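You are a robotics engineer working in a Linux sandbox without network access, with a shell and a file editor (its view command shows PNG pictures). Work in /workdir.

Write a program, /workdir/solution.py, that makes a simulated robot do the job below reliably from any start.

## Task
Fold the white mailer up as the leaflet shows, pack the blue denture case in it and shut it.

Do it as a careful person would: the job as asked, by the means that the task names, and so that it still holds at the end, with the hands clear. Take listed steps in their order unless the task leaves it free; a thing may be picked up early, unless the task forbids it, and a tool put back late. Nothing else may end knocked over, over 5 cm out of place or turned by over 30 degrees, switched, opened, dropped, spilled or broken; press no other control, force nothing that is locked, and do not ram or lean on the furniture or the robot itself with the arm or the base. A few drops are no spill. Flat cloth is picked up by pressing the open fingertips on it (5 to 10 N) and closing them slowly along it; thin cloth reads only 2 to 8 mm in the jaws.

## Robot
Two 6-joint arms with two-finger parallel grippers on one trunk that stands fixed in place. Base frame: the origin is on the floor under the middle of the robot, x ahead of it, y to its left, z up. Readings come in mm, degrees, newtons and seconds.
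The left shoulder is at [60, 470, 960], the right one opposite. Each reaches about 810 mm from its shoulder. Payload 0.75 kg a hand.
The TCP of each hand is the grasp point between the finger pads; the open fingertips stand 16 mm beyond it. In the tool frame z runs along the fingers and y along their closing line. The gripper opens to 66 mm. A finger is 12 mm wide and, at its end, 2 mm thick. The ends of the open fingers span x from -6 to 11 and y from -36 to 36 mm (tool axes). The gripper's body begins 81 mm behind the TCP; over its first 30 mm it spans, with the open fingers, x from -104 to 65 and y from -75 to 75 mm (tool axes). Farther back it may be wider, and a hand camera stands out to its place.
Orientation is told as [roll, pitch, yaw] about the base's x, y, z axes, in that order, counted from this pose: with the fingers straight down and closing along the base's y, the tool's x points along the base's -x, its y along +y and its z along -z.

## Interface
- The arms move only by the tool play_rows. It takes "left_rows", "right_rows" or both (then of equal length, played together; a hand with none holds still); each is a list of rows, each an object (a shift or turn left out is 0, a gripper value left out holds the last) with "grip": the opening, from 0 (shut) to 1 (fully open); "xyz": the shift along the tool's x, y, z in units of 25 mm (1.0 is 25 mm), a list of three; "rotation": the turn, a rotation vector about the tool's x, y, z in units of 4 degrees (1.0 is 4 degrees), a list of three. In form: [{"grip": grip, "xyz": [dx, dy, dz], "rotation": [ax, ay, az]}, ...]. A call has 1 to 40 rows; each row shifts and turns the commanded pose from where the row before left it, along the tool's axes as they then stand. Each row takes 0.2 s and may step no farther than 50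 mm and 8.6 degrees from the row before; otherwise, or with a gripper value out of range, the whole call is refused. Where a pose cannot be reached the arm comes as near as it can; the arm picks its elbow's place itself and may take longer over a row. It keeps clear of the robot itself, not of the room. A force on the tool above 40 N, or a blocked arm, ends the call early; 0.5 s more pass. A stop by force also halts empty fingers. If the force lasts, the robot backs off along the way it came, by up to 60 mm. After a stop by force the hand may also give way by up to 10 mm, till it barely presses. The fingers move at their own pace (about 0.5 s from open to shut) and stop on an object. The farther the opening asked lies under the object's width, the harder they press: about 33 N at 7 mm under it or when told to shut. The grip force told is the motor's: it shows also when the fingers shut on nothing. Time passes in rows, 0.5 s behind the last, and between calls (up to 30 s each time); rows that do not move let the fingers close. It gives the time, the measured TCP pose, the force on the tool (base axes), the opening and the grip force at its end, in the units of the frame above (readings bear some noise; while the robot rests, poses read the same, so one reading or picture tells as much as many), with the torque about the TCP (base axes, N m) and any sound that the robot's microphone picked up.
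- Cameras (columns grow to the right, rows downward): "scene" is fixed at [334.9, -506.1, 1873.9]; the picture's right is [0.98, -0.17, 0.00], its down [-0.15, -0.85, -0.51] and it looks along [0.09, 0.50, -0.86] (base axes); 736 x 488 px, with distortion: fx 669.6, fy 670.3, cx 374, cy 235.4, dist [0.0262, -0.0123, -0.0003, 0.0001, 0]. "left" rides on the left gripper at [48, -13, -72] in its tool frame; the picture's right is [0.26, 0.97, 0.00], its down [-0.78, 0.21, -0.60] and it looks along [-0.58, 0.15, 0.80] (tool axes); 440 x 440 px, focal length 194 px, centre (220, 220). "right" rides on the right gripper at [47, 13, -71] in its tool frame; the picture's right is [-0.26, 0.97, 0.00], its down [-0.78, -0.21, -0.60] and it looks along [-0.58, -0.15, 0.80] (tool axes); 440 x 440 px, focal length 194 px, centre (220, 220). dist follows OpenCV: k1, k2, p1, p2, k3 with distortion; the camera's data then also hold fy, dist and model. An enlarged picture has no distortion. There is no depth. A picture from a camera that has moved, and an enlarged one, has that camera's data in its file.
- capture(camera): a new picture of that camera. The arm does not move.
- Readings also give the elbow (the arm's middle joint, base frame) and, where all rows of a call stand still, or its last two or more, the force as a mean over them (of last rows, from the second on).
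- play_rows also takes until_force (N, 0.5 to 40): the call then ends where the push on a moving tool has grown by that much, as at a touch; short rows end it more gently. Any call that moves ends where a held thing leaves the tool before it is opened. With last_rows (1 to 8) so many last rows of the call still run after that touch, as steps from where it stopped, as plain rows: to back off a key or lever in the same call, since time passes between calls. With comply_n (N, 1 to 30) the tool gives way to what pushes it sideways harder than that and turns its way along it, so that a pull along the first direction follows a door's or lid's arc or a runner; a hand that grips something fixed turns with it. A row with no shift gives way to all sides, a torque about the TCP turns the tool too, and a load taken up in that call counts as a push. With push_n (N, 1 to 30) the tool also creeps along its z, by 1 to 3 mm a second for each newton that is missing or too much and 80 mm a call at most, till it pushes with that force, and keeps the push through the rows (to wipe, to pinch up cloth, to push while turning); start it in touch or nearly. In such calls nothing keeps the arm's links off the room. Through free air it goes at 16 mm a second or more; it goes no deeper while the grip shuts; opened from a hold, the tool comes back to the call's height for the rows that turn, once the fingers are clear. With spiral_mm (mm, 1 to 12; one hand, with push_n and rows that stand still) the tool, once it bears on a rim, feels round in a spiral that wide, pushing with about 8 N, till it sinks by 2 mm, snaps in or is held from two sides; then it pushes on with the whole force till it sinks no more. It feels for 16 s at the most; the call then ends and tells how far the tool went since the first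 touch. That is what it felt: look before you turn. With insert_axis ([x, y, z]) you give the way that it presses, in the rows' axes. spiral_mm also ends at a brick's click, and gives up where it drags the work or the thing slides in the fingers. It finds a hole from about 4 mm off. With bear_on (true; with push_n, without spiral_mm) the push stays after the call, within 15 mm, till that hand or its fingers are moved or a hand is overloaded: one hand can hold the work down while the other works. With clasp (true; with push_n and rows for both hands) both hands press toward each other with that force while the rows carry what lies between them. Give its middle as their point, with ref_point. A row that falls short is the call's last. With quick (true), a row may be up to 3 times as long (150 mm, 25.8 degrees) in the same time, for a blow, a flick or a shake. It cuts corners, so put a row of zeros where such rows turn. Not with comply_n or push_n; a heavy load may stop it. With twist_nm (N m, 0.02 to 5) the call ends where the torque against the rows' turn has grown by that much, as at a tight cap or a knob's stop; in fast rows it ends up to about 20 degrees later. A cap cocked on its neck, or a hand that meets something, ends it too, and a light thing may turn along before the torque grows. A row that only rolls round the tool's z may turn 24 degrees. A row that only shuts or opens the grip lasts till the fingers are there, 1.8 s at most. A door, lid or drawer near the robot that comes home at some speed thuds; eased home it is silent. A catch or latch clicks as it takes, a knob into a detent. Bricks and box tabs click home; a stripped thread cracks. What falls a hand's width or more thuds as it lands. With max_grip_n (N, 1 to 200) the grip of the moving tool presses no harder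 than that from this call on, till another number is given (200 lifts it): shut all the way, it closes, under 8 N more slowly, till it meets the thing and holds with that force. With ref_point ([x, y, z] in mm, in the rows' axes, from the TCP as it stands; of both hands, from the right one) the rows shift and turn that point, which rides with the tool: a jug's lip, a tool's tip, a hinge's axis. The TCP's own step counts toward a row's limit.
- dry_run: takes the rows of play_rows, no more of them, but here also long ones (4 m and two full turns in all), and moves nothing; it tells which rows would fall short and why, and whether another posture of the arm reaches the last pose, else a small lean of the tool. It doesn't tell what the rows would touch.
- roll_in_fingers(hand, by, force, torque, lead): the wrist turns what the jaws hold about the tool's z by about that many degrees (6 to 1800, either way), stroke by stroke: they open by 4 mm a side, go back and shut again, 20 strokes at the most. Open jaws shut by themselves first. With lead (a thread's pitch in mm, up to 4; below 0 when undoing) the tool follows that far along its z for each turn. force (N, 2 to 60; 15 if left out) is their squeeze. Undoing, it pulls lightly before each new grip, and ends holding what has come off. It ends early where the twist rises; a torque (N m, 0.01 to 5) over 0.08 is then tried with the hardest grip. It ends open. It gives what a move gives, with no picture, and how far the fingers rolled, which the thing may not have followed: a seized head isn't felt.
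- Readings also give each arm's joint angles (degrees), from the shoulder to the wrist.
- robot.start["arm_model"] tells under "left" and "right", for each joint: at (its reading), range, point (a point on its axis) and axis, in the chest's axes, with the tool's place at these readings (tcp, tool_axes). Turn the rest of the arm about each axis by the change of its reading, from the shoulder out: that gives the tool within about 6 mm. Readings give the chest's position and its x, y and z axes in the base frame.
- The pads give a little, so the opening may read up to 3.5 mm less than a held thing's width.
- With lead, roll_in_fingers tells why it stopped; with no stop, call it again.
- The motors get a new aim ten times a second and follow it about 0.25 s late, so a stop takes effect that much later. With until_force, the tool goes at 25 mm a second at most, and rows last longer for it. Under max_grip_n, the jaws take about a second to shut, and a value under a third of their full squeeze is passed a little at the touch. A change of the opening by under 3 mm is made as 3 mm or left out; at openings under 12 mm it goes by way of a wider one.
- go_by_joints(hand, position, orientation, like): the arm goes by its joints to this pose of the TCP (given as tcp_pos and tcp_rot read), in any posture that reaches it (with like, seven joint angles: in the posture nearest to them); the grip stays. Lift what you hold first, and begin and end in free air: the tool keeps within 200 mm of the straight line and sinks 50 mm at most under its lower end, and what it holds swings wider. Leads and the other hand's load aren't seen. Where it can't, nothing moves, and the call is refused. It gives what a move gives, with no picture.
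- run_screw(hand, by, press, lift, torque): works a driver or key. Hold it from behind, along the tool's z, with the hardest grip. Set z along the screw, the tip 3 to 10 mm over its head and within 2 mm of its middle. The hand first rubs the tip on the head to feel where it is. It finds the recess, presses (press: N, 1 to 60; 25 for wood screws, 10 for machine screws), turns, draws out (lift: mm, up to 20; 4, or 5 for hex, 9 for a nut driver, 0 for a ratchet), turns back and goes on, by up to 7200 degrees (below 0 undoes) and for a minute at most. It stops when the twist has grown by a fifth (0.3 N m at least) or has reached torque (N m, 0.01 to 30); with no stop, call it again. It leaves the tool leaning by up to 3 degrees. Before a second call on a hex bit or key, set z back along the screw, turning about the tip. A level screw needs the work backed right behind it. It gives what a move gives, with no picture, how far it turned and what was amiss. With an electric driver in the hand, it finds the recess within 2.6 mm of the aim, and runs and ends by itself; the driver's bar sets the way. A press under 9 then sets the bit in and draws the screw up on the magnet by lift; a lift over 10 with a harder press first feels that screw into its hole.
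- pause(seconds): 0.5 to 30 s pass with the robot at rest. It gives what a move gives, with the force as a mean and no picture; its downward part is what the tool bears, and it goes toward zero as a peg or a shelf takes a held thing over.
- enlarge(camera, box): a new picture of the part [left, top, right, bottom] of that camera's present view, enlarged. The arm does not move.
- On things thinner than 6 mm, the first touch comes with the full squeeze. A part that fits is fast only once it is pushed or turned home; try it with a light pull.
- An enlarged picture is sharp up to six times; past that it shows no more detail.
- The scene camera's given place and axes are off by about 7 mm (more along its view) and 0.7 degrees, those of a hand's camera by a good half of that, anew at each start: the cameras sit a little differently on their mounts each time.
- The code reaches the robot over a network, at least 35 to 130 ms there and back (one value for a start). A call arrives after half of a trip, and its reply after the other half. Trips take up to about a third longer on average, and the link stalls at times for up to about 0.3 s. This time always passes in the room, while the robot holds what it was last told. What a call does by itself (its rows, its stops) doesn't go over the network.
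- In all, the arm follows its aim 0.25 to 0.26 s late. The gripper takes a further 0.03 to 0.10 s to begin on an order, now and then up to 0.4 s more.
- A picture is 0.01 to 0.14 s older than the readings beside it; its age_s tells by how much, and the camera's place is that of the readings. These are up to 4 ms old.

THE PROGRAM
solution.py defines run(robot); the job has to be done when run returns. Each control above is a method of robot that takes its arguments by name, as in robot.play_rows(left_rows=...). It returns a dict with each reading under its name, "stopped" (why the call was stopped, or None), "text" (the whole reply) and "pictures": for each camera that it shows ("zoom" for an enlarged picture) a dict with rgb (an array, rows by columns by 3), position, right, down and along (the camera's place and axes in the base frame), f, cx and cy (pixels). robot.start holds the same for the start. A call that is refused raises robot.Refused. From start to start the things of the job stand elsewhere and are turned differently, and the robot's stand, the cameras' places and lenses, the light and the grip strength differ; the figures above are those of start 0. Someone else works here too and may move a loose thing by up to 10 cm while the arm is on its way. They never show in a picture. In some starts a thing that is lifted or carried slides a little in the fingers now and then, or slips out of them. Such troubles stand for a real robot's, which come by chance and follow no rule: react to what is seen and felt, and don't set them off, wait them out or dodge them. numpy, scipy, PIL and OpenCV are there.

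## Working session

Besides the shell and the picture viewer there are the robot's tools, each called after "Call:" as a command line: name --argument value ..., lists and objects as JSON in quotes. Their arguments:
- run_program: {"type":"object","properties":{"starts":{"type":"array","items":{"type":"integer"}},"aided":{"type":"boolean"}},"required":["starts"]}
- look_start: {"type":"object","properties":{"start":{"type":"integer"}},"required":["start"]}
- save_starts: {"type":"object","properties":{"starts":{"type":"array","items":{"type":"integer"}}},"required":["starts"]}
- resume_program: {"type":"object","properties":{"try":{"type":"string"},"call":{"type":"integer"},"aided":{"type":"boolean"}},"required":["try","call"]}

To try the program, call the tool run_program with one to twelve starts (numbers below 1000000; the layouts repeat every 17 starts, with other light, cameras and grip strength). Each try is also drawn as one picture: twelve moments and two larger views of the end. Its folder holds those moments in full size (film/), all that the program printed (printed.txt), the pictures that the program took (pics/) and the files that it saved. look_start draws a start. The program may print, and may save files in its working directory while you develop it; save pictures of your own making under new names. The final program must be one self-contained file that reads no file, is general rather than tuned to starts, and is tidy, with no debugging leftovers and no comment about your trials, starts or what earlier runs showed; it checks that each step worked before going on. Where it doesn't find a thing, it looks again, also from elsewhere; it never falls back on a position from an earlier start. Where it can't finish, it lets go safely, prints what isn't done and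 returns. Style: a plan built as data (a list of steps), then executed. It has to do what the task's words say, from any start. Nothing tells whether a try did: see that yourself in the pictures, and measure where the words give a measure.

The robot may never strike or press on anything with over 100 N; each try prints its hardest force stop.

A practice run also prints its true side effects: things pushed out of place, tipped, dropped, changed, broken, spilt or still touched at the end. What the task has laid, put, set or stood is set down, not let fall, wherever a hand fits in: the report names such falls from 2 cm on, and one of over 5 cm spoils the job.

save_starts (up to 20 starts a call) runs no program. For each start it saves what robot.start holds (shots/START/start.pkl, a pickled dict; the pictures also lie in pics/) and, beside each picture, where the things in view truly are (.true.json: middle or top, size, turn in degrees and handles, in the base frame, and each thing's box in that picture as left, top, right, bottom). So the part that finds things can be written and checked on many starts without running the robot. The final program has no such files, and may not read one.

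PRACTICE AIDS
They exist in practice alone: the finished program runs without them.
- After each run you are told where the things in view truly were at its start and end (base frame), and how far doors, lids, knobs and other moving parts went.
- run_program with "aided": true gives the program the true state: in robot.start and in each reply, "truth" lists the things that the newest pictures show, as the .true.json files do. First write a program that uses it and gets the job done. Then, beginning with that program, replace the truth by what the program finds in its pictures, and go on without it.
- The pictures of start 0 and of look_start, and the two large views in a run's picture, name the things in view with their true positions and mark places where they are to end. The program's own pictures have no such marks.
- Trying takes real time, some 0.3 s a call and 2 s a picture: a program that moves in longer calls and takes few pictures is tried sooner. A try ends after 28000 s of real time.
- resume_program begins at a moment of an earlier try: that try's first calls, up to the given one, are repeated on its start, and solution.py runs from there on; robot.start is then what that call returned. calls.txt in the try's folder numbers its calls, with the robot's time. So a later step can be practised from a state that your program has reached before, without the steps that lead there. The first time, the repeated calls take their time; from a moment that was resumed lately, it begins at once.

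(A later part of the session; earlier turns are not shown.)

```bash
cd /workdir && cat src/a_geom.py src/b_model.py
```

```text
from dataclasses import dataclass, field

import cv2
import numpy as np
from scipy.optimize import least_squares
from scipy.spatial.transform import Rotation

HANDS = ("left", "right")
UP = np.array([0.0, 0.0, 1.0])


# ---------------------------------------------------------------- frames

def unit(v):
    v = np.asarray(v, float)
    return v / np.linalg.norm(v)


def limited(v, most):
    return v * min(1.0, most / (np.linalg.norm(v) + 1e-9))


def wrap(degrees):
    return (np.asarray(degrees) + 180.0) % 360.0 - 180.0


def cross(a, b):
    return np.array([a[1] * b[2] - a[2] * b[1], a[2] * b[0] - a[0] * b[2], a[0] * b[1] - a[1] * b[0]])


def turn(axis, degrees):
    """Rotation matrix about a unit axis."""
    x, y, z = axis
    k = np.array([[0, -z, y], [z, 0, -x], [-y, x, 0]], float)
    a = np.radians(degrees)
    return np.eye(3) + np.sin(a) * k + (1 - np.cos(a)) * k @ k


def turn_y(degrees):
    c, s = np.cos(np.radians(degrees)), np.sin(np.radians(degrees))
    return np.array([[c, 0, s], [0, 1, 0], [-s, 0, c]])


def turn_z(degrees):
    c, s = np.cos(np.radians(degrees)), np.sin(np.radians(degrees))
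    return np.array([[c, -s, 0], [s, c, 0], [0, 0, 1]])


def bearing(v):
    return np.degrees(np.arctan2(v[1], v[0]))


def pose(rotation=np.eye(3), position=(0, 0, 0)):
    t = np.eye(4)
    t[:3, :3], t[:3, 3] = rotation, position
    return t


def inverse(t):
    return pose(t[:3, :3].T, -t[:3, :3].T @ t[:3, 3])


def place(t, points):
    return np.asarray(points, float) @ t[:3, :3].T + t[:3, 3]


def rotation_vector(matrix):
    return np.degrees(cv2.Rodrigues(np.ascontiguousarray(matrix))[0].ravel())


def from_rotation_vector(degrees):
    return cv2.Rodrigues(np.radians(np.asarray(degrees, float)))[0]


def aim(along, closing):
    """Tool axes with the fingers along one direction and closing as nearly as can be along another."""
    z = unit(along)
    y = unit(np.asarray(closing, float) - z * (z @ closing))
    return np.stack([cross(y, z), y, z], 1)


def slant(heading, lean):
    """Direction that leans from straight down toward a heading."""
    h, a = np.radians([heading, lean])
    return np.array([np.cos(h) * np.sin(a), np.sin(h) * np.sin(a), -np.cos(a)])


def attitude(heading, lean, roll):
    """Tool axes: fingers leaning from straight down toward a heading; at no roll they close across it."""
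    return turn_z(heading) @ turn_y(180 - lean) @ turn_z(roll)


def blend(a, b, share):
    step = rotation_vector(a[:3, :3].T @ b[:3, :3])
    return pose(a[:3, :3] @ from_rotation_vector(step * share), a[:3, 3] + (b[:3, 3] - a[:3, 3]) * share)


def gap(a, b):
    """Distance and angle between two poses."""
    return np.linalg.norm(a[:3, 3] - b[:3, 3]), np.linalg.norm(rotation_vector(a[:3, :3].T @ b[:3, :3]))


TOOL_DOWN = np.diag([-1.0, 1.0, -1.0])


def read_pose(reply, hand):
    angles = Rotation.from_euler("xyz", reply[hand + "_tcp_rot"], degrees=True)
    return pose(angles.as_matrix() @ TOOL_DOWN, reply[hand + "_tcp_pos"])


def told_angles(t):
    return Rotation.from_matrix(t[:3, :3] @ TOOL_DOWN).as_euler("xyz", degrees=True)


# ---------------------------------------------------------------- the arms' kinematics

SHOULDER = {"left": np.array([60.0, 470.0, 960.0]), "right": np.array([60.0, -470.0, 960.0])}
UPPER_ARM = np.array([59.5, 0.0, 300.0])
FOREARM = 300.0
WRIST_TO_TCP = 200.0
JOINT_LOW = np.array([-175.0, -104.0, 2.0, -175.0, -105.0, -175.0])
JOINT_HIGH = np.array([175.0, 70.0, 178.0, 175.0, 126.0, 175.0])


def chain(hand, q):
    """Tool pose, and a point and an axis for each joint."""
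    base = turn_z(q[0])
    shoulder = SHOULDER[hand]
    elbow = shoulder + base @ turn_y(q[1]) @ UPPER_ARM
    fore = base @ turn_y(q[1] + q[2])
    wrist = elbow + FOREARM * fore[:, 2]
    rolled = fore @ turn_z(q[3])
    tool = rolled @ turn_y(q[4]) @ turn_z(q[5])
    points = np.array([shoulder, shoulder, elbow, wrist, wrist, wrist])
    axes = np.array([UP, base[:, 1], base[:, 1], fore[:, 2], rolled[:, 1], tool[:, 2]])
    return pose(tool, wrist + WRIST_TO_TCP * tool[:, 2]), points, axes


def forward(hand, q):
    return chain(hand, q)[0]


def postures(hand, t):
    """The two wrist postures that give a tool pose; none where the arm is too short."""
    w = t[:3, 3] - WRIST_TO_TCP * t[:3, 2] - SHOULDER[hand]
    out, upper = np.hypot(w[0], w[1]), np.linalg.norm(UPPER_ARM)
    bend = (w @ w - upper ** 2 - FOREARM ** 2) / (2 * upper * FOREARM)
    if abs(bend) >= 1:
        return []
    bend, offset = np.arccos(bend), np.arctan2(UPPER_ARM[0], UPPER_ARM[2])
    lift = np.arctan2(out, w[2]) - np.arctan2(FOREARM * np.sin(bend), upper + FOREARM * np.cos(bend))
    arm = np.degrees([np.arctan2(w[1], w[0]), lift - offset, bend + offset])
    m = (turn_z(arm[0]) @ turn_y(arm[1] + arm[2])).T @ t[:3, :3]
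    a, b, c = np.degrees([np.arctan2(m[1, 2], m[0, 2]), np.arccos(np.clip(m[2, 2], -1, 1)),
                          np.arctan2(m[2, 1], -m[2, 0])])
    return [np.r_[arm, a, b, c], np.r_[arm, wrap(a + 180), -b, wrap(c + 180)]]


def nearest_posture(hand, t, near):
    options = [near + wrap(q - near) for q in postures(hand, t)]
    return min(options, key=lambda q: np.abs(q - near).sum()) if options else None


def gravity_torques(hand, q):
    tool, points, axes = chain(hand, q)
    shoulder, elbow, wrist = points[0], points[2], points[3]
    masses = ((0.8, shoulder + 0.68 * (elbow - shoulder), 2), (0.74, elbow + 0.62 * (wrist - elbow), 3),
              (0.85, wrist + 80 * tool[:3, 2], 5))
    total = np.zeros(6)
    for mass, centre, joints in masses:
        lever = (centre - points[:joints]) / 1000.0
        total[:joints] += 9.81 * mass * (axes[:joints, 1] * lever[:, 0] - axes[:joints, 0] * lever[:, 1])
    return total


# ---------------------------------------------------------------- the fingers

TIP = np.array([3.5, 0.0, 16.0])


def fingertip(finger, opening):
    """The inner edge of a fingertip; finger is +1 or -1 along the tool's y, or 0 for the middle between both."""
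    return TIP + (0.0, finger * opening / 2, 0.0)


def finger_edges(finger, opening, depths=np.arange(0.0, 68.0, 1.0)):
    """Points along the four long edges of one finger, or of both."""
    lows, highs = -2.0 - 0.397 * depths, 9.5 + 0.287 * depths
    inner, outer = opening / 2 + 0.096 * depths, opening / 2 + np.minimum(2.0 + 0.445 * depths, 25.0)
    return np.vstack([np.stack([x, s * y, TIP[2] - depths], 1)
                      for s in ([finger] if finger else [-1, 1]) for x in (lows, highs) for y in (inner, outer)])


def box_points(*spans):
    return np.stack(np.meshgrid(*(np.linspace(a, b, 3) for a, b in spans)), -1).reshape(-1, 3)


HAND_BODY = np.vstack([box_points((-19, 19), (-75, 75), (-102, -74)), box_points((-116, 12), (-28, 28), (-137, -93)),
                       box_points((19, 65), (-38, 38), (-100, -70)), box_points((-29, 29), (-29, 29), (-225, -134))])
PLATE_X, PLATE_Z = 185.0, 833.0
ARM_RADIUS = 32.0


def arm_points(hand, q):
    """Points of the hand's body, and points along the middle of the links."""
    tool, joints, _ = chain(hand, q)
    return place(tool, HAND_BODY), np.vstack([np.linspace(joints[3], joints[2], 8), np.linspace(joints[2], joints[0], 6)])


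def room(hand, q, height):
    """The least room that a posture leaves to its limits (degrees), to the bench and to the trunk's plate (mm)."""
    body, links = arm_points(hand, q)

    def off_plate(points):
        return np.maximum(points[:, 0] - PLATE_X, points[:, 2] - PLATE_Z).min()

    return min((q - JOINT_LOW).min(), (JOINT_HIGH - q).min(), q[2] - 15.0, q[4] - 6.0, 135.0 - abs(q[3]),
               body[:, 2].min() - height, off_plate(body) - 5.0, off_plate(links[:10]) - ARM_RADIUS - 5.0)


def easy_posture(hand, tool, margin=4.0):
    """The posture with the wrist bent forward, if the tool pose can be reached so."""
    options = postures(hand, tool)
    if options and (options[0] > JOINT_LOW + margin).all() and (options[0] < JOINT_HIGH - margin).all():
        return options[0]
    return None


# ---------------------------------------------------------------- the mailer
# Mailer frame: origin on the bench under the middle of the floor panel, x toward the right wall,
# y toward the lid, z up. Outlines run anticlockwise on the flat blank.

CARD = 2.9
FLOOR_X, FLOOR_Y, WALL = 78.2, 51.5, 53.0
EAR_X, WING_X, LID_Y, TUCK_Y = 75.0, 67.0, 104.5, 204.0
TOP_X, INNER_X, INNER_END = 131.3, 138.2, 189.1


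def mirrored(points, sx=1, sy=1):
    points = np.array(points, float) * (sx, sy)
    return points if sx * sy > 0 else points[::-1]


def both_halves(right_half):
    return np.vstack([mirrored(right_half), mirrored(right_half, -1)])


def mailer_panels():
    """name: (parent, point on the crease, direction away from the crease, outline)."""
    notch = [(11.0 * np.sin(a), -104.4 + 11.0 * np.cos(a)) for a in np.radians([15, 45, 70, 90])]
    corner = [(41 + 22.0 * np.cos(a), 227.6 + 22.0 * np.sin(a)) for a in np.radians([0, 22, 45, 68, 90])]
    ear = [(EAR_X, 54.9), (118.4, 54.9), (122.5, 58.9), (122.5, 86.6), (97.3, 100.9), (EAR_X, 102.4)]
    wing = [(WING_X, 107.1), (76, 108.4), (84.2, 112.9), (93.9, 122.3), (103.4, 134.9), (111.2, 149.3),
            (111.2, 181.0), (WING_X, 197.1)]
    panels = {
        "floor": (None, (0, 0), (1, 0), both_halves([(FLOOR_X, -FLOOR_Y), (FLOOR_X, FLOOR_Y)])),
        "front": ("floor", (0, -FLOOR_Y), (0, -1), both_halves(notch + [(75.5, -104.4), (75.5, -FLOOR_Y)])),
        "back": ("floor", (0, FLOOR_Y), (0, 1), both_halves([(75.5, FLOOR_Y), (75.5, LID_Y)])),
        "lid": ("back", (0, LID_Y), (0, 1), both_halves([(68.3, LID_Y), (68.3, TUCK_Y)])),
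        "tuck": ("lid", (0, TUCK_Y), (0, 1), both_halves([(63.0, TUCK_Y)] + corner)),
    }
    for side, s in (("left", -1), ("right", 1)):
        outer = [(FLOOR_X, -52.9), (131.9, -52.9), (131.9, 52.9), (FLOOR_X, 52.9)]
        top = [(TOP_X, -48.9), (INNER_X, -48.7), (INNER_X, 48.7), (TOP_X, 48.9)]
        inner = [(INNER_X, -48.7), (INNER_END, -45.9), (INNER_END, 45.9), (INNER_X, 48.7)]
        panels[side + " outer"] = ("floor", (s * FLOOR_X, 0), (s, 0), mirrored(outer, s))
        panels[side + " top"] = (side + " outer", (s * TOP_X, 0), (s, 0), mirrored(top, s))
        panels[side + " inner"] = (side + " top", (s * INNER_X, 0), (s, 0), mirrored(inner, s))
        panels[side + " front ear"] = ("front", (s * EAR_X, 0), (s, 0), mirrored(ear, s, -1))
        panels[side + " back ear"] = ("back", (s * EAR_X, 0), (s, 0), mirrored(ear, s))
        panels[side + " wing"] = ("lid", (s * WING_X, 0), (s, 0), mirrored(wing, s))
    return panels


PANELS = mailer_panels()
CREASES = tuple(name for name in PANELS if name != "floor")
SLOTS = [mirrored([(69.6, -11), (69.6, 11), (74.1, 11), (74.1, -11)], s) for s in (-1, 1)]


def panel_frames(angles):
    """For each panel the map from flat-blank coordinates into the mailer frame."""
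    frames = {}
    for name, (parent, point, away, _) in PANELS.items():
        if parent is None:
            frames[name] = np.eye(4)
            continue
        r = turn((away[1], -away[0], 0), angles.get(name, 0.0))
        pivot = np.array([point[0], point[1], CARD / 2])
        frames[name] = frames[parent] @ pose(r, pivot - r @ pivot)
    return frames


def inside_outline(outline, points):
    a, b = outline[:, None], np.roll(outline, -1, 0)[:, None]
    x, y = points[None, :, 0], points[None, :, 1]
    spans = (a[..., 1] > y) != (b[..., 1] > y)
    at = a[..., 0] + (y - a[..., 1]) * (b[..., 0] - a[..., 0]) / (b[..., 1] - a[..., 1] + 1e-9)
    return (spans & (x < at)).sum(0) % 2 == 1


def on_blank(points):
    return np.any([inside_outline(p[3], points) for p in PANELS.values()], 0)


def outline_samples(spacing=5.0):
    """Points along every panel's outline: panel index, point, outward normal, and whether the edge is a cut one."""
    rows = []
    loops = [(i, p[3]) for i, p in enumerate(PANELS.values())] + [(0, slot) for slot in SLOTS]
    for index, loop in loops:
        for a, b in zip(loop, np.roll(loop, -1, 0)):
            length = np.linalg.norm(b - a)
            count = max(1, int(length / spacing))
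            normal = np.array([b[1] - a[1], a[0] - b[0]]) / length
            rows += [(index, *(a + (b - a) * (k + 0.5) / count), *normal) for k in range(count)]
    rows = np.array(rows)
    panel, points, normals = rows[:, 0].astype(int), rows[:, 1:3], rows[:, 3:5]
    beyond = points + 0.8 * normals
    in_slot = np.any([inside_outline(slot, beyond) for slot in SLOTS], 0)
    return panel, points, normals, ~on_blank(beyond) | in_slot
```

```bash
cd /workdir && cat src/c_arm.py src/f_job.py
```

```text
# ---------------------------------------------------------------- moving the arms

SAG = np.array([0.0, 0.15, 0.15, 1.0, 0.6, 0.0])  # degrees per N m of the arm's own weight
STIFFNESS = np.radians([43.0, 265.0, 227.0, 10.0, 37.0, 10.0])  # N m per degree
STICTION = np.array([0.21, 0.15, 0.3, 0.13, 0.1, 0.28])  # degrees
STICTION_PER_LOAD = np.array([0.0, 0.068, 0.0, 0.0, 0.0, 0.0])
ROW_MM, ROW_DEGREES, MOST_ROWS = 48.0, 8.3, 40
NO_PUSH, NO_AID = np.zeros(3), np.zeros(6)


class Failure(Exception):
    """A step could not be done."""


@dataclass
class Way:
    """A pose on a hand's way, the force that its fingertip is to exert there and the pace of getting there."""
    tool: np.ndarray
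    push: np.ndarray = field(default_factory=lambda: NO_PUSH)
    pace: float = 25.0
    opening: float = None
    aid: np.ndarray = field(default_factory=lambda: NO_AID)


class Arm:
    """One arm: its readings, its commanded pose, and how its soft joints lag behind their command."""

    def __init__(self, hand, reply):
        self.hand = hand
        self.side = -1 if hand == "left" else 1
        self.offsets = np.zeros(6)
        self.read(reply)
        self.goal = self.joints
        self.command = forward(hand, self.reading)
        self.trim = np.zeros(6)
        self.sense = np.zeros(6)
        self.load = NO_AID
        self.point = TIP
        self.opening = 66.0
        self.home = np.array([25.0 * self.side, -22.0, 112.0, 0.0, 75.0, 0.0])

    def read(self, reply):
        a, s = reply[self.hand + "_joint angles"], self.side
        coarse = np.array([s * a[0], a[1], a[3], s * a[4], a[5], s * a[6]])
        fine = nearest_posture(self.hand, read_pose(reply, self.hand), coarse)
        self.reading = (coarse + fine) / 2 if fine is not None and np.abs(fine - coarse).max() < 0.2 else coarse
        self.width = reply[self.hand + "_grip_width"]
        self.force = np.array(reply[self.hand + "_contact_force"])

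    @property
    def joints(self):
        return self.reading + self.offsets

    @property
    def tool(self):
        return forward(self.hand, self.joints)

    @property
    def aimed(self):
        return forward(self.hand, self.goal)

    def correct(self, offsets):
        """Take up a better knowledge of how the joints stand against their readings."""
        self.goal, self.offsets = self.goal + offsets - self.offsets, offsets

    def told_joints(self, q):
        s = self.side
        return [float(v) for v in (s * q[0], q[1], 0.0, q[2], s * q[3], q[4], s * q[5])]

    def order(self, q, load=NO_AID):
        """The joint command under which the arm rests at q, with its joints wound up by a load."""
        weight = gravity_torques(self.hand, q)
        lag = SAG * weight + self.trim - self.sense * (STICTION + STICTION_PER_LOAD * np.abs(weight))
        return np.clip(q - self.offsets - lag + load, JOINT_LOW + 0.3, JOINT_HIGH - 0.3)

    def levers(self, q):
        """How the working point moves with each joint, in metres for a radian."""
        tool, points, axes = chain(self.hand, q)
        return np.cross(axes, place(tool, self.point) - points) / 1000.0

    def stiffness(self):
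        """Newtons for each millimetre that the working point is pushed aside."""
        levers = self.levers(self.goal)
        return np.linalg.inv(1000.0 * levers.T @ (levers * np.radians(1.0) / STIFFNESS[:, None]))

    def miss(self):
        return place(self.aimed, self.point) - place(self.tool, self.point)

    def trace(self, ways):
        """Joint postures, loads and openings along a way, one for each row."""
        out, q, tool, load = [], self.goal, self.aimed, self.load
        for way in ways:
            far, turned = gap(tool, way.tool)
            count = int(max(1, np.ceil(far / way.pace - 0.01), np.ceil(turned / 6.0)))
            for k in range(1, count + 1):
                q = nearest_posture(self.hand, blend(tool, way.tool, k / count), q)
                if q is None or (q < JOINT_LOW).any() or (q > JOINT_HIGH).any():
                    raise Failure(f"the {self.hand} arm cannot follow its way")
                wanted = self.levers(q) @ way.push / STIFFNESS + way.aid
                out.append((q, load + (wanted - load) * k / count, way.opening))
            tool, load = way.tool, wanted
        return out

    def sweep(self, q, opening=None):
        """A trace straight through joint space, raised where the fingers would dip."""
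        start, end = self.aimed, forward(self.hand, q)
        far, turned = gap(start, end)
        count = int(max(1, np.ceil(far / 36.0), np.ceil(turned / 7.0), np.ceil(np.abs(q - self.goal).max() / 7.0)))
        out = []
        for share in np.arange(1, count + 1) / count:
            between = self.goal + (q - self.goal) * share
            tip = place(forward(self.hand, between), TIP)
            dip = (1 - share) * place(start, TIP)[2] + share * place(end, TIP)[2] - tip[2]
            between[1] -= np.degrees(max(dip, 0.0) / np.linalg.norm((tip - SHOULDER[self.hand])[:2]))
            out.append((between, NO_AID, opening))
        return out

    def rows(self, trace):
        """Rows that take the arm along a trace; the arm's state is moved on to its end."""
        rows = []
        for q, load, opening in trace:
            self.sense = np.where(np.abs(q - self.goal) > 0.04, np.sign(q - self.goal), self.sense)
            self.goal, self.load = q, load
            start, end = self.command, forward(self.hand, self.order(q, load))
            far, turned = gap(start, end)
            count = int(max(1, np.ceil(far / ROW_MM), np.ceil(turned / ROW_DEGREES)))
            for k in range(1, count + 1):
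                target = blend(start, end, k / count)
                step = inverse(self.command) @ target
                rows.append({"xyz": [float(v) for v in step[:3, 3] / 25.0],
                             "rotation": [float(v) for v in rotation_vector(step[:3, :3]) / 4.0]})
                self.command = target
            if opening is not None:
                self.opening = opening
                rows[-count]["grip"] = float(np.clip(opening / 66.0, 0.0, 1.0))
        return rows


class Rig:
    """Both arms."""

    def __init__(self, robot):
        self.robot = robot
        self.arms = {hand: Arm(hand, robot.start) for hand in HANDS}

    def take(self, reply):
        for arm in self.arms.values():
            arm.read(reply)
        return reply

    def play(self, traces, **options):
        rows = {hand: self.arms[hand].rows(trace) for hand, trace in traces.items()}
        length = max(len(r) for r in rows.values())
        for first in range(0, length, MOST_ROWS):
            part = {hand + "_rows": (r + [{"xyz": [0, 0, 0]}] * (length - len(r)))[first:first + MOST_ROWS]
                    for hand, r in rows.items()}
            reply = self.take(self.robot.play_rows(**part, **options))
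            if reply["stopped"] or "out of reach" in reply["text"]:
                for hand in traces:
                    arm = self.arms[hand]
                    arm.command, arm.goal, arm.load = forward(hand, arm.reading), arm.joints, NO_AID
                raise Failure("an arm was stopped on its way")

    def move(self, hand, *ways, **options):
        self.play({hand: self.arms[hand].trace(ways)}, **options)

    def sweep(self, hand, q, opening=None):
        self.play({hand: self.arms[hand].sweep(q, opening)})

    def follow(self, hand, ways, every=2, most=5.0, watch=None):
        """Go along a way against a resistance, helping each joint that lags with up to the most force."""
        arm, aid = self.arms[hand], NO_AID
        for part in [ways[k:k + every] for k in range(0, len(ways), every)] + [ways[-1:]]:
            self.move(hand, *(Way(way.tool, way.push, way.pace, way.opening, aid) for way in part))
            bound = most * np.maximum(np.linalg.norm(arm.levers(arm.goal), axis=1), 0.03) / STIFFNESS
            aid = np.clip(aid + 0.7 * (arm.goal - arm.joints), -bound, bound)
            if watch:
                watch()

    def lean(self, hand, tool, force):
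        """Come into touch and bear on, without sliding aside."""
        arm, extra = self.arms[hand], NO_PUSH
        self.move(hand, Way(tool, pace=4.0), Way(tool, 0.3 * force))
        level = np.array([1.0, 1.0, 0.0])
        first = arm.miss()
        for share in (0.65, 1.0, 1.0, 1.0):
            self.move(hand, Way(tool, share * force + extra), Way(tool, share * force + extra))
            slid = (arm.miss() - first) * level
            if share == 1.0 and np.linalg.norm(slid) < 1.5:
                break
            extra = limited(extra + 0.7 * level * (arm.stiffness() @ slid), 4.0)

    def settle(self, hand, within=0.8, tries=3):
        """In free air, trim the command until the fingertip is where it is meant to be."""
        arm = self.arms[hand]
        for _ in range(tries):
            if np.linalg.norm(arm.miss()) < within:
                break
            miss = arm.goal - arm.joints
            off = np.abs(miss) > 0.06
            arm.trim = arm.trim - miss * off
            arm.sense = np.where(off, np.sign(miss), arm.sense)
            self.play({hand: [(arm.goal, arm.load, None)]})

    def jump(self, hand, q):
        """Go by joints, through free air."""
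        arm = self.arms[hand]
        arm.trim, arm.sense = np.zeros(6), np.sign(q - arm.joints)
        order = arm.order(q)
        target = forward(hand, order)
        self.take(self.robot.go_by_joints(hand=hand, position=[float(v) for v in target[:3, 3]],
                                          orientation=[float(v) for v in told_angles(target)],
                                          like=arm.told_joints(order)))
        arm.command, arm.goal, arm.load = target, q, NO_AID


# ---------------------------------------------------------------- handling the mailer

READY = {"left": np.array([-25.0, -22.0, 112.0, 0.0, 75.0, 0.0]), "right": np.array([25.0, -22.0, 112.0, 0.0, 75.0, 0.0])}
MIRROR = {"left": -1, "right": 1}
OTHER = {"left": "right", "right": "left"}


def mirror_attitude(angles, side):
    heading, lean, roll = angles
    return (heading, lean, roll) if side > 0 else (180 - heading, lean, -roll)


@dataclass
class Key:
    """A moment of a fold: the creases' angles, and the tool's attitude and opening at it."""
    angles: tuple
    attitude: tuple
    opening: float = 0.0
    force: float = 0.0


def between_keys(keys, step=9.0):
    out = [keys[0]]
    for a, b in zip(keys, keys[1:]):
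        count = max(1, int(np.ceil(np.abs(np.subtract(b.angles, a.angles)).sum() / step)))
        for share in np.arange(1, count + 1) / count:
            out.append(Key(*(np.add(u, np.subtract(v, u) * share) for u, v in zip(vars(a).values(), vars(b).values()))))
    return out


class Bench:
    """The arms at work on the mailer, with what is known of its place and its creases."""

    def __init__(self, rig):
        self.rig = rig
        self.box = np.eye(4)
        self.angles = dict.fromkeys(CREASES, 0.0)

    def at(self, point, axes, tip=TIP):
        """The tool pose that puts a fingertip at a point; point and axes are in the mailer frame."""
        return self.box @ pose(axes, np.asarray(point, float) - axes @ tip)

    def shifted(self, tool, offset):
        return pose(tool[:3, :3], tool[:3, 3] + self.box[:3, :3] @ offset)

    def touch(self, panel, spot, angles, key, finger):
        """The way point at which a finger just touches a panel's outer face, with its tip over a spot of it."""
        frame = panel_frames({**self.angles, **angles})[panel]
        axes, tip = attitude(*key.attitude), fingertip(finger, key.opening)
        flat = (finger_edges(finger, key.opening) - tip) @ axes.T @ frame[:3, :3] + (*spot, 0.0)
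        depth = flat[inside_outline(PANELS[panel][3], flat), 2].max()
        return Way(self.at(place(frame, (*spot, -depth)), axes, tip), key.force * self.box[:3, :3] @ frame[:3, 2],
                   pace=12.0, opening=key.opening)

    def travel(self, hand, tool, opening=None):
        """Through free air to a pose."""
        q = easy_posture(hand, tool)
        if q is None:
            raise Failure(f"the {hand} arm cannot reach its work")
        self.rig.play({hand: self.rig.arms[hand].sweep(q, opening)})

    def approach(self, hand, tool, offsets, opening, tip=TIP):
        """Come up to a pose by way of places beside it, and stop exactly at the last of them."""
        self.rig.arms[hand].point = tip
        stops = [self.shifted(tool, offset) for offset in offsets]
        self.travel(hand, stops[0], opening)
        if len(stops) > 1:
            self.rig.move(hand, *(Way(stop) for stop in stops[1:]))
        self.rig.settle(hand)

    def withdraw(self, hand, offsets, rest=True):
        arm = self.rig.arms[hand]
        self.rig.move(hand, *(Way(self.shifted(arm.aimed, offset), pace=20.0) for offset in offsets))
        if rest:
            self.rest(hand)

    def rest(self, hand):
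        self.rig.play({hand: self.rig.arms[hand].sweep(READY[hand])})

    def press(self, hand, spot, angles, opening, force):
        """Hold a flat panel down with both fingertips."""
        axes = attitude(*angles)
        low = ((finger_edges(0, opening, np.zeros(1)) - TIP) @ axes.T)[:, 2].min()
        tool = self.at((*spot, CARD - low), axes)
        back = -axes[:, 2]
        self.approach(hand, tool, [90 * back + (0, 0, 20), 8 * back], opening)
        self.rig.move(hand, Way(tool, pace=5.0), Way(tool, -force * UP))

    def unpress(self, hand, rest=True):
        arm = self.rig.arms[hand]
        back = -self.box[:3, :3].T @ arm.aimed[:3, 2]
        self.withdraw(hand, [(0, 0, 0), (0, 0, 5), 90 * back + (0, 0, 20)], rest)

    def on_front_wall(self, x, angle, sway, roll, radius=26.0):
        """The tool pose for holding the front wall from above, swayed in the wall's plane."""
        frame = panel_frames({"front": angle})["front"]
        along = frame[:3, :3] @ (np.sin(np.radians(sway)), np.cos(np.radians(sway)), 0.0)
        return self.at(place(frame, (x, -FLOOR_Y - radius, CARD / 2)), aim(along, roll * frame[:3, 2]))

    def grip(self, hand, tool, opening=26.0, back=80.0):
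        away = -self.box[:3, :3].T @ tool[:3, 2]
        self.approach(hand, tool, [(back + 30) * away, 12 * away], opening)
        self.rig.move(hand, Way(tool, pace=8.0))
        self.rig.move(hand, Way(tool, opening=0.0), Way(tool), Way(tool))

    def ungrip(self, hand, opening=24.0, back=100.0, rest=True):
        tool = self.rig.arms[hand].aimed
        self.rig.move(hand, Way(tool), Way(tool, opening=opening), Way(tool))
        self.withdraw(hand, [-back * self.box[:3, :3].T @ tool[:3, 2]], rest)

    def arc(self, panel, spot, creases, keys, finger):
        return [self.touch(panel, spot, dict(zip(creases, key.angles)), key, finger) for key in between_keys(keys)]
```

```bash
cd /workdir && cat src/d_eye.py src/e_cal.py
```

```text
# ---------------------------------------------------------------- pictures

def nudge_of(six):
    return pose(from_rotation_vector(six[3:]), six[:3])


def sample(image, pixels):
    pixels = np.clip(pixels, -9, 9999).astype(np.float32)
    flat = pixels.reshape(len(pixels), -1, 2)
    out = cv2.remap(image, flat[..., 0], flat[..., 1], cv2.INTER_LINEAR, borderMode=cv2.BORDER_REPLICATE)
    return out.reshape(pixels.shape[:-1] + image.shape[2:])


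class View:
    """A picture, with its camera's lens and place."""

    def __init__(self, picture):
        self.rgb = picture["rgb"].astype(np.float32)
        self.grey = cv2.GaussianBlur(self.rgb.mean(2), (0, 0), 0.7)
        self.size = np.array(self.grey.shape[::-1])
        u, _, v = np.linalg.svd(np.stack([picture[axis] for axis in ("right", "down", "along")], 1))
        self.told = self.frame = pose(u @ v, picture["position"])
        self.focal = np.array([picture["f"], picture.get("fy", picture["f"])])
        self.centre = np.array([picture["cx"], picture["cy"]]) - 0.5
        self.bulge = picture.get("dist", (0.0, 0.0))[:2]

    def pixels(self, points, frame=None):
        seen = place(inverse(self.frame if frame is None else frame), points)
        ray = seen[..., :2] / np.maximum(seen[..., 2:], 1e-3)
        r2 = np.minimum((ray ** 2).sum(-1, keepdims=True), 1.0)
        return self.centre + self.focal * ray * (1 + self.bulge[0] * r2 + self.bulge[1] * r2 ** 2)

    def on_plane(self, pixels, height):
        ray = (np.asarray(pixels, float) - self.centre) / self.focal
        ray = ray / (1 + self.bulge[0] * (ray ** 2).sum(-1, keepdims=True))
        ray = np.concatenate([ray, np.ones_like(ray[..., :1])], -1) @ self.frame[:3, :3].T
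        return self.frame[:3, 3] + ray * (height - self.frame[2, 3]) / ray[..., 2:]

    def shows(self, pixels, margin=3):
        return ((pixels > margin) & (pixels < self.size - 1 - margin)).all(-1)


class Chart:
    """A picture laid out on the bench's plane: rows run along x, columns along y."""

    def __init__(self, view, height, step):
        self.origin, self.step = np.array([100.0, -520.0]), step
        self.cells = np.stack(np.meshgrid(np.arange(100.0, 860.0, step), np.arange(-520.0, 600.0, step),
                                          indexing="ij"), -1)
        self.points = np.concatenate([self.cells, np.full_like(self.cells[..., :1], height)], -1)
        pixels = view.pixels(self.points)
        self.seen = view.shows(pixels)
        blur = 0.4 * np.linalg.norm(pixels[len(pixels) // 2, len(pixels) // 2 + 1] - pixels[len(pixels) // 2, len(pixels) // 2])
        self.rgb = sample(cv2.GaussianBlur(view.rgb, (0, 0), blur), pixels)
        self.light = np.log(self.rgb.mean(2) + 6)
        self.slope = np.stack(np.gradient(self.light), -1) * self.seen[..., None]

    def at(self, image, points):
        return sample(image, (np.asarray(points)[..., 1::-1] - self.origin[::-1]) / self.step)


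# ---------------------------------------------------------------- the flat blank

OUTLINE = outline_samples(3.0)
RIM = np.c_[OUTLINE[1], np.full(len(OUTLINE[1]), CARD)][OUTLINE[3]]
RIM_OUT = np.c_[OUTLINE[2], np.zeros(len(OUTLINE[2]))][OUTLINE[3]]


def search_blank(view, height):
    """The flat blank's rough pose anywhere on the bench, and how much of its outline is seen there."""
    chart = Chart(view, height + CARD, 4.0)
    slope = chart.slope / (np.linalg.norm(chart.slope, axis=2, keepdims=True) + 0.03)
    reach, best = 68, (-1.0, None)
    for yaw in range(-180, 180, 2):
        cells = np.rint(RIM @ turn_z(yaw).T / chart.step).astype(int) + reach
        score = 0.0
        for axis in range(2):
            kernel = np.zeros((2 * reach + 1,) * 2, np.float32)
            np.add.at(kernel, (cells[:, 0], cells[:, 1]), -(RIM_OUT @ turn_z(yaw).T)[:, axis] / len(RIM))
            score = score + cv2.filter2D(slope[..., axis].copy(), -1, kernel, borderType=cv2.BORDER_CONSTANT)
        if score.max() > best[0]:
            cell = np.unravel_index(score.argmax(), score.shape)
            best = (score.max(), pose(turn_z(yaw), (*chart.cells[cell], height)))
    return best[::-1]


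def edge_normals(view, points, along, outward):
    pixels = view.pixels(points)
    tangent = view.pixels(points + 0.5 * along) - pixels
    normals = tangent[:, ::-1] * (1, -1) / (np.linalg.norm(tangent, axis=1, keepdims=True) + 1e-9)
    side = ((view.pixels(points + 0.5 * outward) - pixels) * normals).sum(1, keepdims=True)
    return pixels, normals * np.where(side < 0, -1, 1)


def nearest_peak(strength, offsets, clear, reach):
    """For each row of edge strengths the offset and the height of the nearest clear peak."""
    rows = np.arange(len(strength))
    k = ((np.minimum(strength, clear) + 0.1 * strength) * np.exp(-0.5 * (offsets / reach) ** 2))[:, 1:-1].argmax(1) + 1
    for _ in range(3):
        climb = (strength[rows, k + 1] > strength[rows, k]).astype(int) - (strength[rows, k - 1] > strength[rows, k])
        k = np.clip(k + climb, 1, len(offsets) - 2)
    a, b, c = (strength[rows, k + d] for d in (-1, 0, 1))
    return offsets[k] + (offsets[1] - offsets[0]) * np.clip(0.5 * (a - c) / (a - 2 * b + c - 1e-6), -1, 1), b


def fit_lines(misses, start, spread, found, noise):
    """Robust least squares with a prior about zero; gives the parameters and the last misses."""
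    x = start
    base = misses(x)
    slopes = np.stack([(misses(x + 0.01 * step) - base) / 0.01 for step in np.diag(spread)], 1)
    for _ in range(4):
        weight = found / (1 + (base / noise) ** 2) ** 2 / (4 * noise) ** 2
        normal = slopes.T @ (slopes * weight[:, None]) + np.eye(len(x))
        step = np.linalg.solve(normal, -slopes.T @ (weight * base) - x / spread)
        x, base = x + step * spread, base + slopes @ step
    return x, base


def fit_blank(view, blank_at, spread, reaches):
    """Fits the parameters of the flat blank's pose to its bright outline; gives them, the number of
    outline points that agree and the number in view."""
    x, spread = np.zeros(len(spread)), np.asarray(spread, float)
    for reach in reaches:
        blank = blank_at(x)
        outward = RIM_OUT @ blank[:3, :3].T
        pixels, normals = edge_normals(view, place(blank, RIM), np.cross(blank[:3, 2], outward), outward)
        offsets = np.arange(-reach - 1, reach + 5.01, 0.5)
        grey = sample(view.grey, pixels[:, None] + offsets[:, None] * normals[:, None])
        shown = view.shows(pixels)
        if shown.sum() < 30:
            return x, 0, 1
        white = np.percentile(grey[shown], 85)
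        free = (grey[:, :-10] > 0.5 * white) & (grey[:, 10:] > 0.22 * white)
        shift, height = nearest_peak((grey[:, :-10] - grey[:, 2:-8]) * free / white, offsets[1:-9], 0.1, reach)
        found, goal = shown & (height > 0.03), (pixels * normals).sum(1) + shift
        x, misses = fit_lines(lambda p: (view.pixels(place(blank_at(p), RIM)) * normals).sum(1) - goal,
                              x, spread, found, max(0.5, reach / 4))
    return x, int((found & (np.abs(misses) < 1.0)).sum()), int((shown & free.any(1)).sum())


# ---------------------------------------------------------------- the bench and the case

def rough_cells(chart):
    """Where the chart shows anything but the bare, smooth bench top."""
    steep = np.linalg.norm(cv2.GaussianBlur(chart.slope, (0, 0), 0.8), axis=2)
    return (steep > 0.012 * chart.step) | ~chart.seen


def find_bench_edge(chart, blank):
    """Outward normal and distance from the origin of the bench's edge that runs before the robot."""
    rough = rough_cells(chart)
    covered = np.zeros(rough.shape, np.uint8)
    for panel in PANELS.values():
        corners = (place(blank, np.c_[panel[3], np.zeros(len(panel[3]))])[:, 1::-1] - chart.origin[::-1]) / chart.step
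        cv2.fillPoly(covered, [corners.astype(np.int32)], 1)
    steep = np.linalg.norm(chart.slope, axis=2)
    chosen = (steep > 0.02 * chart.step) & (chart.cells[..., 0] > 215) & (cv2.dilate(covered, np.ones((11, 11))) == 0)
    cells, facing = chart.cells[chosen], chart.slope[chosen] / steep[chosen, None]
    lines = []
    for heading in np.arange(80.0, 280.0, 0.5):
        normal, along = turn_z(heading)[:2, 0], turn_z(heading)[:2, 1]
        votes = cells[np.abs(facing @ normal) > 0.97]
        votes = votes[sum(chart.at(rough.astype(np.float32), votes - d * normal) for d in (12, 20, 30)) < 0.5]
        runs = np.unique(np.c_[np.rint(votes @ normal / 4), np.rint(votes @ along / 8)], axis=0)
        for far, count in zip(*np.unique(runs[:, 0], return_counts=True)):
            if 8 * count > 130 and 4 * far > normal @ blank[:2, 3] + 30:
                lines.append((count, 4 * far - normal @ (370.0, 0.0), normal, votes[np.abs(votes @ normal - 4 * far) < 5]))
    if not lines:
        return None
    nearest = min(lines, key=lambda line: line[1])
    votes = max((line for line in lines if line[1] < nearest[1] + 12 and line[2] @ nearest[2] > 0.98),
                key=lambda line: line[0])[3]
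    normal = np.linalg.svd(votes - votes.mean(0), full_matrices=False)[2][1]
    normal = normal * np.sign(normal @ nearest[2])
    return normal, normal @ votes.mean(0)


CASE_WIDTH, CASE_LENGTH, CASE_HEIGHT = 56.0, 80.0, 28.0


def case_hull(corner=14.0):
    ring = np.radians(np.arange(0.0, 360.0, 15.0) + 7.5)
    ring = np.stack([np.cos(ring), np.sin(ring)], 1)
    middles = np.sign(ring) * (CASE_WIDTH / 2 - corner, CASE_LENGTH / 2 - corner)
    return np.vstack([np.c_[middles + (corner - inset) * ring, np.full(len(ring), z)]
                      for inset, z in ((2.5, 0.5), (0.0, 4.0), (0.0, CASE_HEIGHT - 4.0), (3.0, CASE_HEIGHT))])


CASE_HULL = case_hull()


def blueness(rgb):
    rgb = cv2.GaussianBlur(rgb, (0, 0), 0.7)
    return (rgb[..., 2] - rgb[..., 0]) / (rgb.sum(2) / 1.5 + 20)


def blue_patches(view):
    """The outlines of the blue things in a picture, with parts that a label divides joined, largest first."""
    blue = blueness(view.rgb)
    plain = np.median(blue)
    mask = (blue > plain + max(0.16, 0.45 * (np.percentile(blue, 99.9) - plain))).astype(np.uint8)
    mask = cv2.medianBlur(mask, 3)
    reach = int(np.sqrt(mask.sum()) * 0.5) | 1
    count, labels = cv2.connectedComponents(cv2.dilate(mask, np.ones((reach, reach), np.uint8)))
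    patches = [np.argwhere((labels == k) & (mask > 0))[:, ::-1] for k in range(1, count)]
    return sorted((p for p in patches if len(p) > 40), key=len, reverse=True)


def find_case(view, height):
    """The pose of the case standing on a surface at this height, and how far its outline misses, in mm."""
    compass = np.radians(np.arange(0.0, 360.0, 7.5))
    compass = np.stack([np.cos(compass), np.sin(compass)])
    best = (None, np.inf)
    for patch in blue_patches(view)[:3]:
        outline = cv2.convexHull(patch.astype(np.int32))[:, 0]
        extent = (view.on_plane(outline, height + 20)[:, :2] @ compass).max(0)
        middle = view.on_plane(patch.mean(0), height + 22)
        pixel = np.linalg.norm(view.on_plane(patch.mean(0) + (0.7, 0.7), height + 22) - middle)

        def case_at(x):
            return pose(turn_z(x[2]), (middle[0] + x[0], middle[1] + x[1], height))

        def misses(x):
            flat = view.on_plane(view.pixels(place(case_at(x), CASE_HULL)), height + 20)
            return (flat[:, :2] @ compass).max(0) - extent - 0.3 * pixel

        x = min((np.array([0.0, 0.0, yaw]) for yaw in range(-90, 90, 6)), key=lambda x: np.std(misses(x)))
        for noise in (6.0, 3.0, 1.5, 1.0):
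            x, left = fit_lines(misses, x, np.array([50.0, 50.0, 900.0]), np.ones(len(extent)), noise)
        if np.percentile(np.abs(left), 85) < best[1]:
            best = (case_at(x), np.percentile(np.abs(left), 85))
    return best


# ---------------------------------------------------------------- calibrating arms and cameras on the flat blank

BENCH_HEIGHT = 740.0  # a first guess only; the cameras measure it
MIDDLE = np.array([390.0, 65.0])  # where both hands work well
OFFSET_SPREAD = np.array([1.0, 0.6, 0.6, 2.2, 2.0, 2.5])
MOUNT_SPREAD = np.array([3.0, 3.0, 4.0, 0.45, 0.45, 0.45])
SCENE_SPREAD = np.array([6.0, 6.0, 10.0, 0.6, 0.6, 0.6])
SIGHT_NOISE = np.array([0.5, 0.5, 0.5, 0.2, 0.2, 0.2])


def level(x, y, height, yaw):
    return pose(turn_z(yaw), (x, y, height))


def slid(frame, x):
    """A level frame, shifted along its own x and y and turned about its z."""
    return frame @ level(x[0], x[1], 0.0, x[2])


def rough_turn(view, blank):
    """The turn of a hand's camera that best lays the blank's outline on the bright edges of its picture."""
    light = cv2.GaussianBlur(np.log(view.grey + 0.3 * np.percentile(view.grey, 95)), (0, 0), 2.5)
    slope = np.stack(np.gradient(light)[::-1], -1)
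    slope = slope / (np.linalg.norm(slope, axis=2, keepdims=True) + 0.01)
    points, outward = place(blank, RIM[::2]), RIM_OUT[::2] @ blank[:3, :3].T
    normals = edge_normals(view, points, np.cross(UP, outward), outward)[1]

    def score(angles):
        pixels = view.pixels(points, view.frame @ pose(from_rotation_vector(angles)))
        return -((sample(slope, pixels) * normals).sum(1) * view.shows(pixels)).sum()

    steps = np.arange(-9.0, 9.1, 1.0)
    return pose(from_rotation_vector(max(((a, b, c) for a in steps for b in steps for c in steps[::3]), key=score)))


@dataclass
class Sight:
    """A hand's picture of the flat blank, and where the blank lay in it, in the camera's frame."""
    hand: str
    reading: np.ndarray
    view: View
    lie: int
    blank: np.ndarray = None


class Eyes:
    """The cameras, with what has been learnt of their true places."""

    def __init__(self, rig):
        self.rig = rig
        start = rig.robot.start["pictures"]
        self.scene = View(start["scene"])
        self.lenses = {hand: View(start[hand]) for hand in HANDS}
        self.told_mounts = {hand: inverse(arm.tool) @ self.lenses[hand].told for hand, arm in rig.arms.items()}
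        self.mounts = dict(self.told_mounts)
        self.lies, self.sights, self.scene_views = [], [], []

    def overview(self):
        view = View(self.rig.robot.capture(camera="scene")["pictures"]["scene"])
        view.frame = self.scene.frame
        return view

    def close_up(self, points, margin=25.0):
        """An enlarged picture of the scene round some points."""
        scale = self.scene.focal[0] / np.linalg.norm(points.mean(0) - self.scene.frame[:3, 3])
        pixels, size = self.scene.pixels(points), self.scene.size
        low, high = pixels.min(0) - margin * scale, pixels.max(0) + margin * scale
        half = size / 2 * np.clip(((high - low) / size).max(), 1 / 6, 1.0)
        middle = np.clip((low + high) / 2, half, size - half)
        box = [int(v) for v in (*np.ceil(middle - half), *np.floor(middle + half))]
        view = View(self.rig.robot.enlarge(camera="scene", box=box)["pictures"]["zoom"])
        view.frame = self.scene.frame @ inverse(self.scene.told) @ view.told
        return view

    def hand_view(self, hand):
        view = View(self.rig.robot.capture(camera=hand)["pictures"][hand])
        view.frame = self.rig.arms[hand].tool @ self.mounts[hand]
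        return view

    def hidden_share(self, hand, q, height):
        """How much of an arm stands between the scene camera and the middle of the bench."""
        below = self.scene.on_plane(self.scene.pixels(np.vstack(arm_points(hand, q))), height)
        return np.clip(1.5 - np.linalg.norm(below[:, :2] - MIDDLE - (60.0, -20.0), axis=1) / 320.0, 0.0, 1.0).mean()

    def viewpoints(self, hand, blank, count, seed):
        """Postures over the work, as unlike as can be, from which the hand's camera sees much of the blank."""
        chance, lens, height = np.random.default_rng(seed), self.lenses[hand], blank[2, 3]
        middle, rim, found = np.r_[(blank[:2, 3] + MIDDLE) / 2, height], place(blank, RIM[::4]), []
        for _ in range(2500):
            spot = middle + chance.uniform((-80, -100, 95), (60, 80, 135))
            heading = bearing(spot - SHOULDER[hand]) + chance.uniform(-55, 55)
            tool = pose(attitude(heading, chance.uniform(5, 58), chance.uniform(-180, 180)), spot)
            q = easy_posture(hand, tool, 15.0)
            if q is not None and room(hand, q, height + 60) > 14:
                pixels = lens.pixels(rim, tool @ self.mounts[hand])
                found.append(((lens.shows(pixels, 15) & (pixels[:, 1] < 170 + np.abs(pixels[:, 0] - 220))).mean(), q))
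        found = np.array([q for _, q in sorted(found, key=lambda f: -f[0])[:max(40, len(found) // 4)]])
        weights, chosen = np.array([2.0, 1.0, 1.0, 0.8, 1.0, 0.5]), [found[0]]
        while len(chosen) < count:
            apart = np.linalg.norm((found[:, None] - np.array(chosen)) * weights, axis=2).min(1)
            chosen.append(found[apart.argmax()])
        return sorted(chosen, key=lambda q: q[5])

    def measure(self, sight):
        """Finds the blank in a hand's picture, starting from where it is expected."""
        view, lie = sight.view, self.lies[sight.lie]
        view.frame = forward(sight.hand, sight.reading + self.rig.arms[sight.hand].offsets) @ self.mounts[sight.hand]
        view.frame = view.frame @ rough_turn(view, lie)
        x, good, shown = fit_blank(view, lambda p: lie @ nudge_of(p), [20, 20, 20, 6, 6, 6], (12, 8, 5, 4, 3, 2, 2))
        sight.blank = inverse(view.frame) @ lie @ nudge_of(x) if good > max(130, 0.75 * shown) else None

    def adjust(self):
        """Fits joint offsets, camera mounts and the blank's places to all sights; gives the typical miss in mm."""
        sights, first = [s for s in self.sights if s.blank is not None], self.lies
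        spread = np.r_[OFFSET_SPREAD, MOUNT_SPREAD, OFFSET_SPREAD, MOUNT_SPREAD, 20.0, [15.0, 15.0, 2.0] * len(first)]

        def unpack(z):
            x = z * spread
            offsets = dict(zip(HANDS, (x[:6], x[12:18])))
            mounts = {hand: self.told_mounts[hand] @ nudge_of(x[k:k + 6]) for hand, k in zip(HANDS, (6, 18))}
            lift = pose(position=x[24] * UP)
            return offsets, mounts, [lift @ slid(lie, p) for lie, p in zip(first, x[25:].reshape(-1, 3))]

        def misses(z):
            offsets, mounts, lies = unpack(z)
            rows = []
            for s in sights:
                seen = lies[s.lie] @ inverse(s.blank) @ inverse(mounts[s.hand])
                step = inverse(forward(s.hand, s.reading + offsets[s.hand])) @ seen
                rows.append(np.r_[step[:3, 3], rotation_vector(step[:3, :3])])
            return np.array(rows)

        def costs(z):
            scaled = misses(z) / SIGHT_NOISE
            return np.r_[(scaled / (1 + (scaled ** 2).sum(1, keepdims=True) / 25) ** 0.25).ravel(), z]

        z = least_squares(costs, np.zeros(len(spread)), diff_step=1e-4, max_nfev=25).x
        offsets, self.mounts, self.lies = unpack(z)
        for hand, arm in self.rig.arms.items():
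            arm.correct(offsets[hand])
        return np.median(np.linalg.norm(misses(z)[:, :3], axis=1))

    def place_scene(self, view, lie, seen):
        """Corrects the scene camera's place so that the blank, seen at one pose, comes to lie at the true one."""
        relative = inverse(self.scene.told) @ view.told
        marks = np.array([(x, y, CARD) for x in (-150.0, 150.0) for y in (-80.0, 200.0)])
        self.scene_views.append((view, relative, view.pixels(place(seen, marks))))

        def costs(z):
            frame = self.scene.told @ nudge_of(z * SCENE_SPREAD)
            return np.r_[np.ravel([v.pixels(place(at, marks), frame @ r) - pixels
                                   for (v, r, pixels), at in zip(self.scene_views, self.lies)]) / 0.4, z]

        self.scene.frame = self.scene.told @ nudge_of(least_squares(costs, np.zeros(6), diff_step=1e-4).x * SCENE_SPREAD)
```

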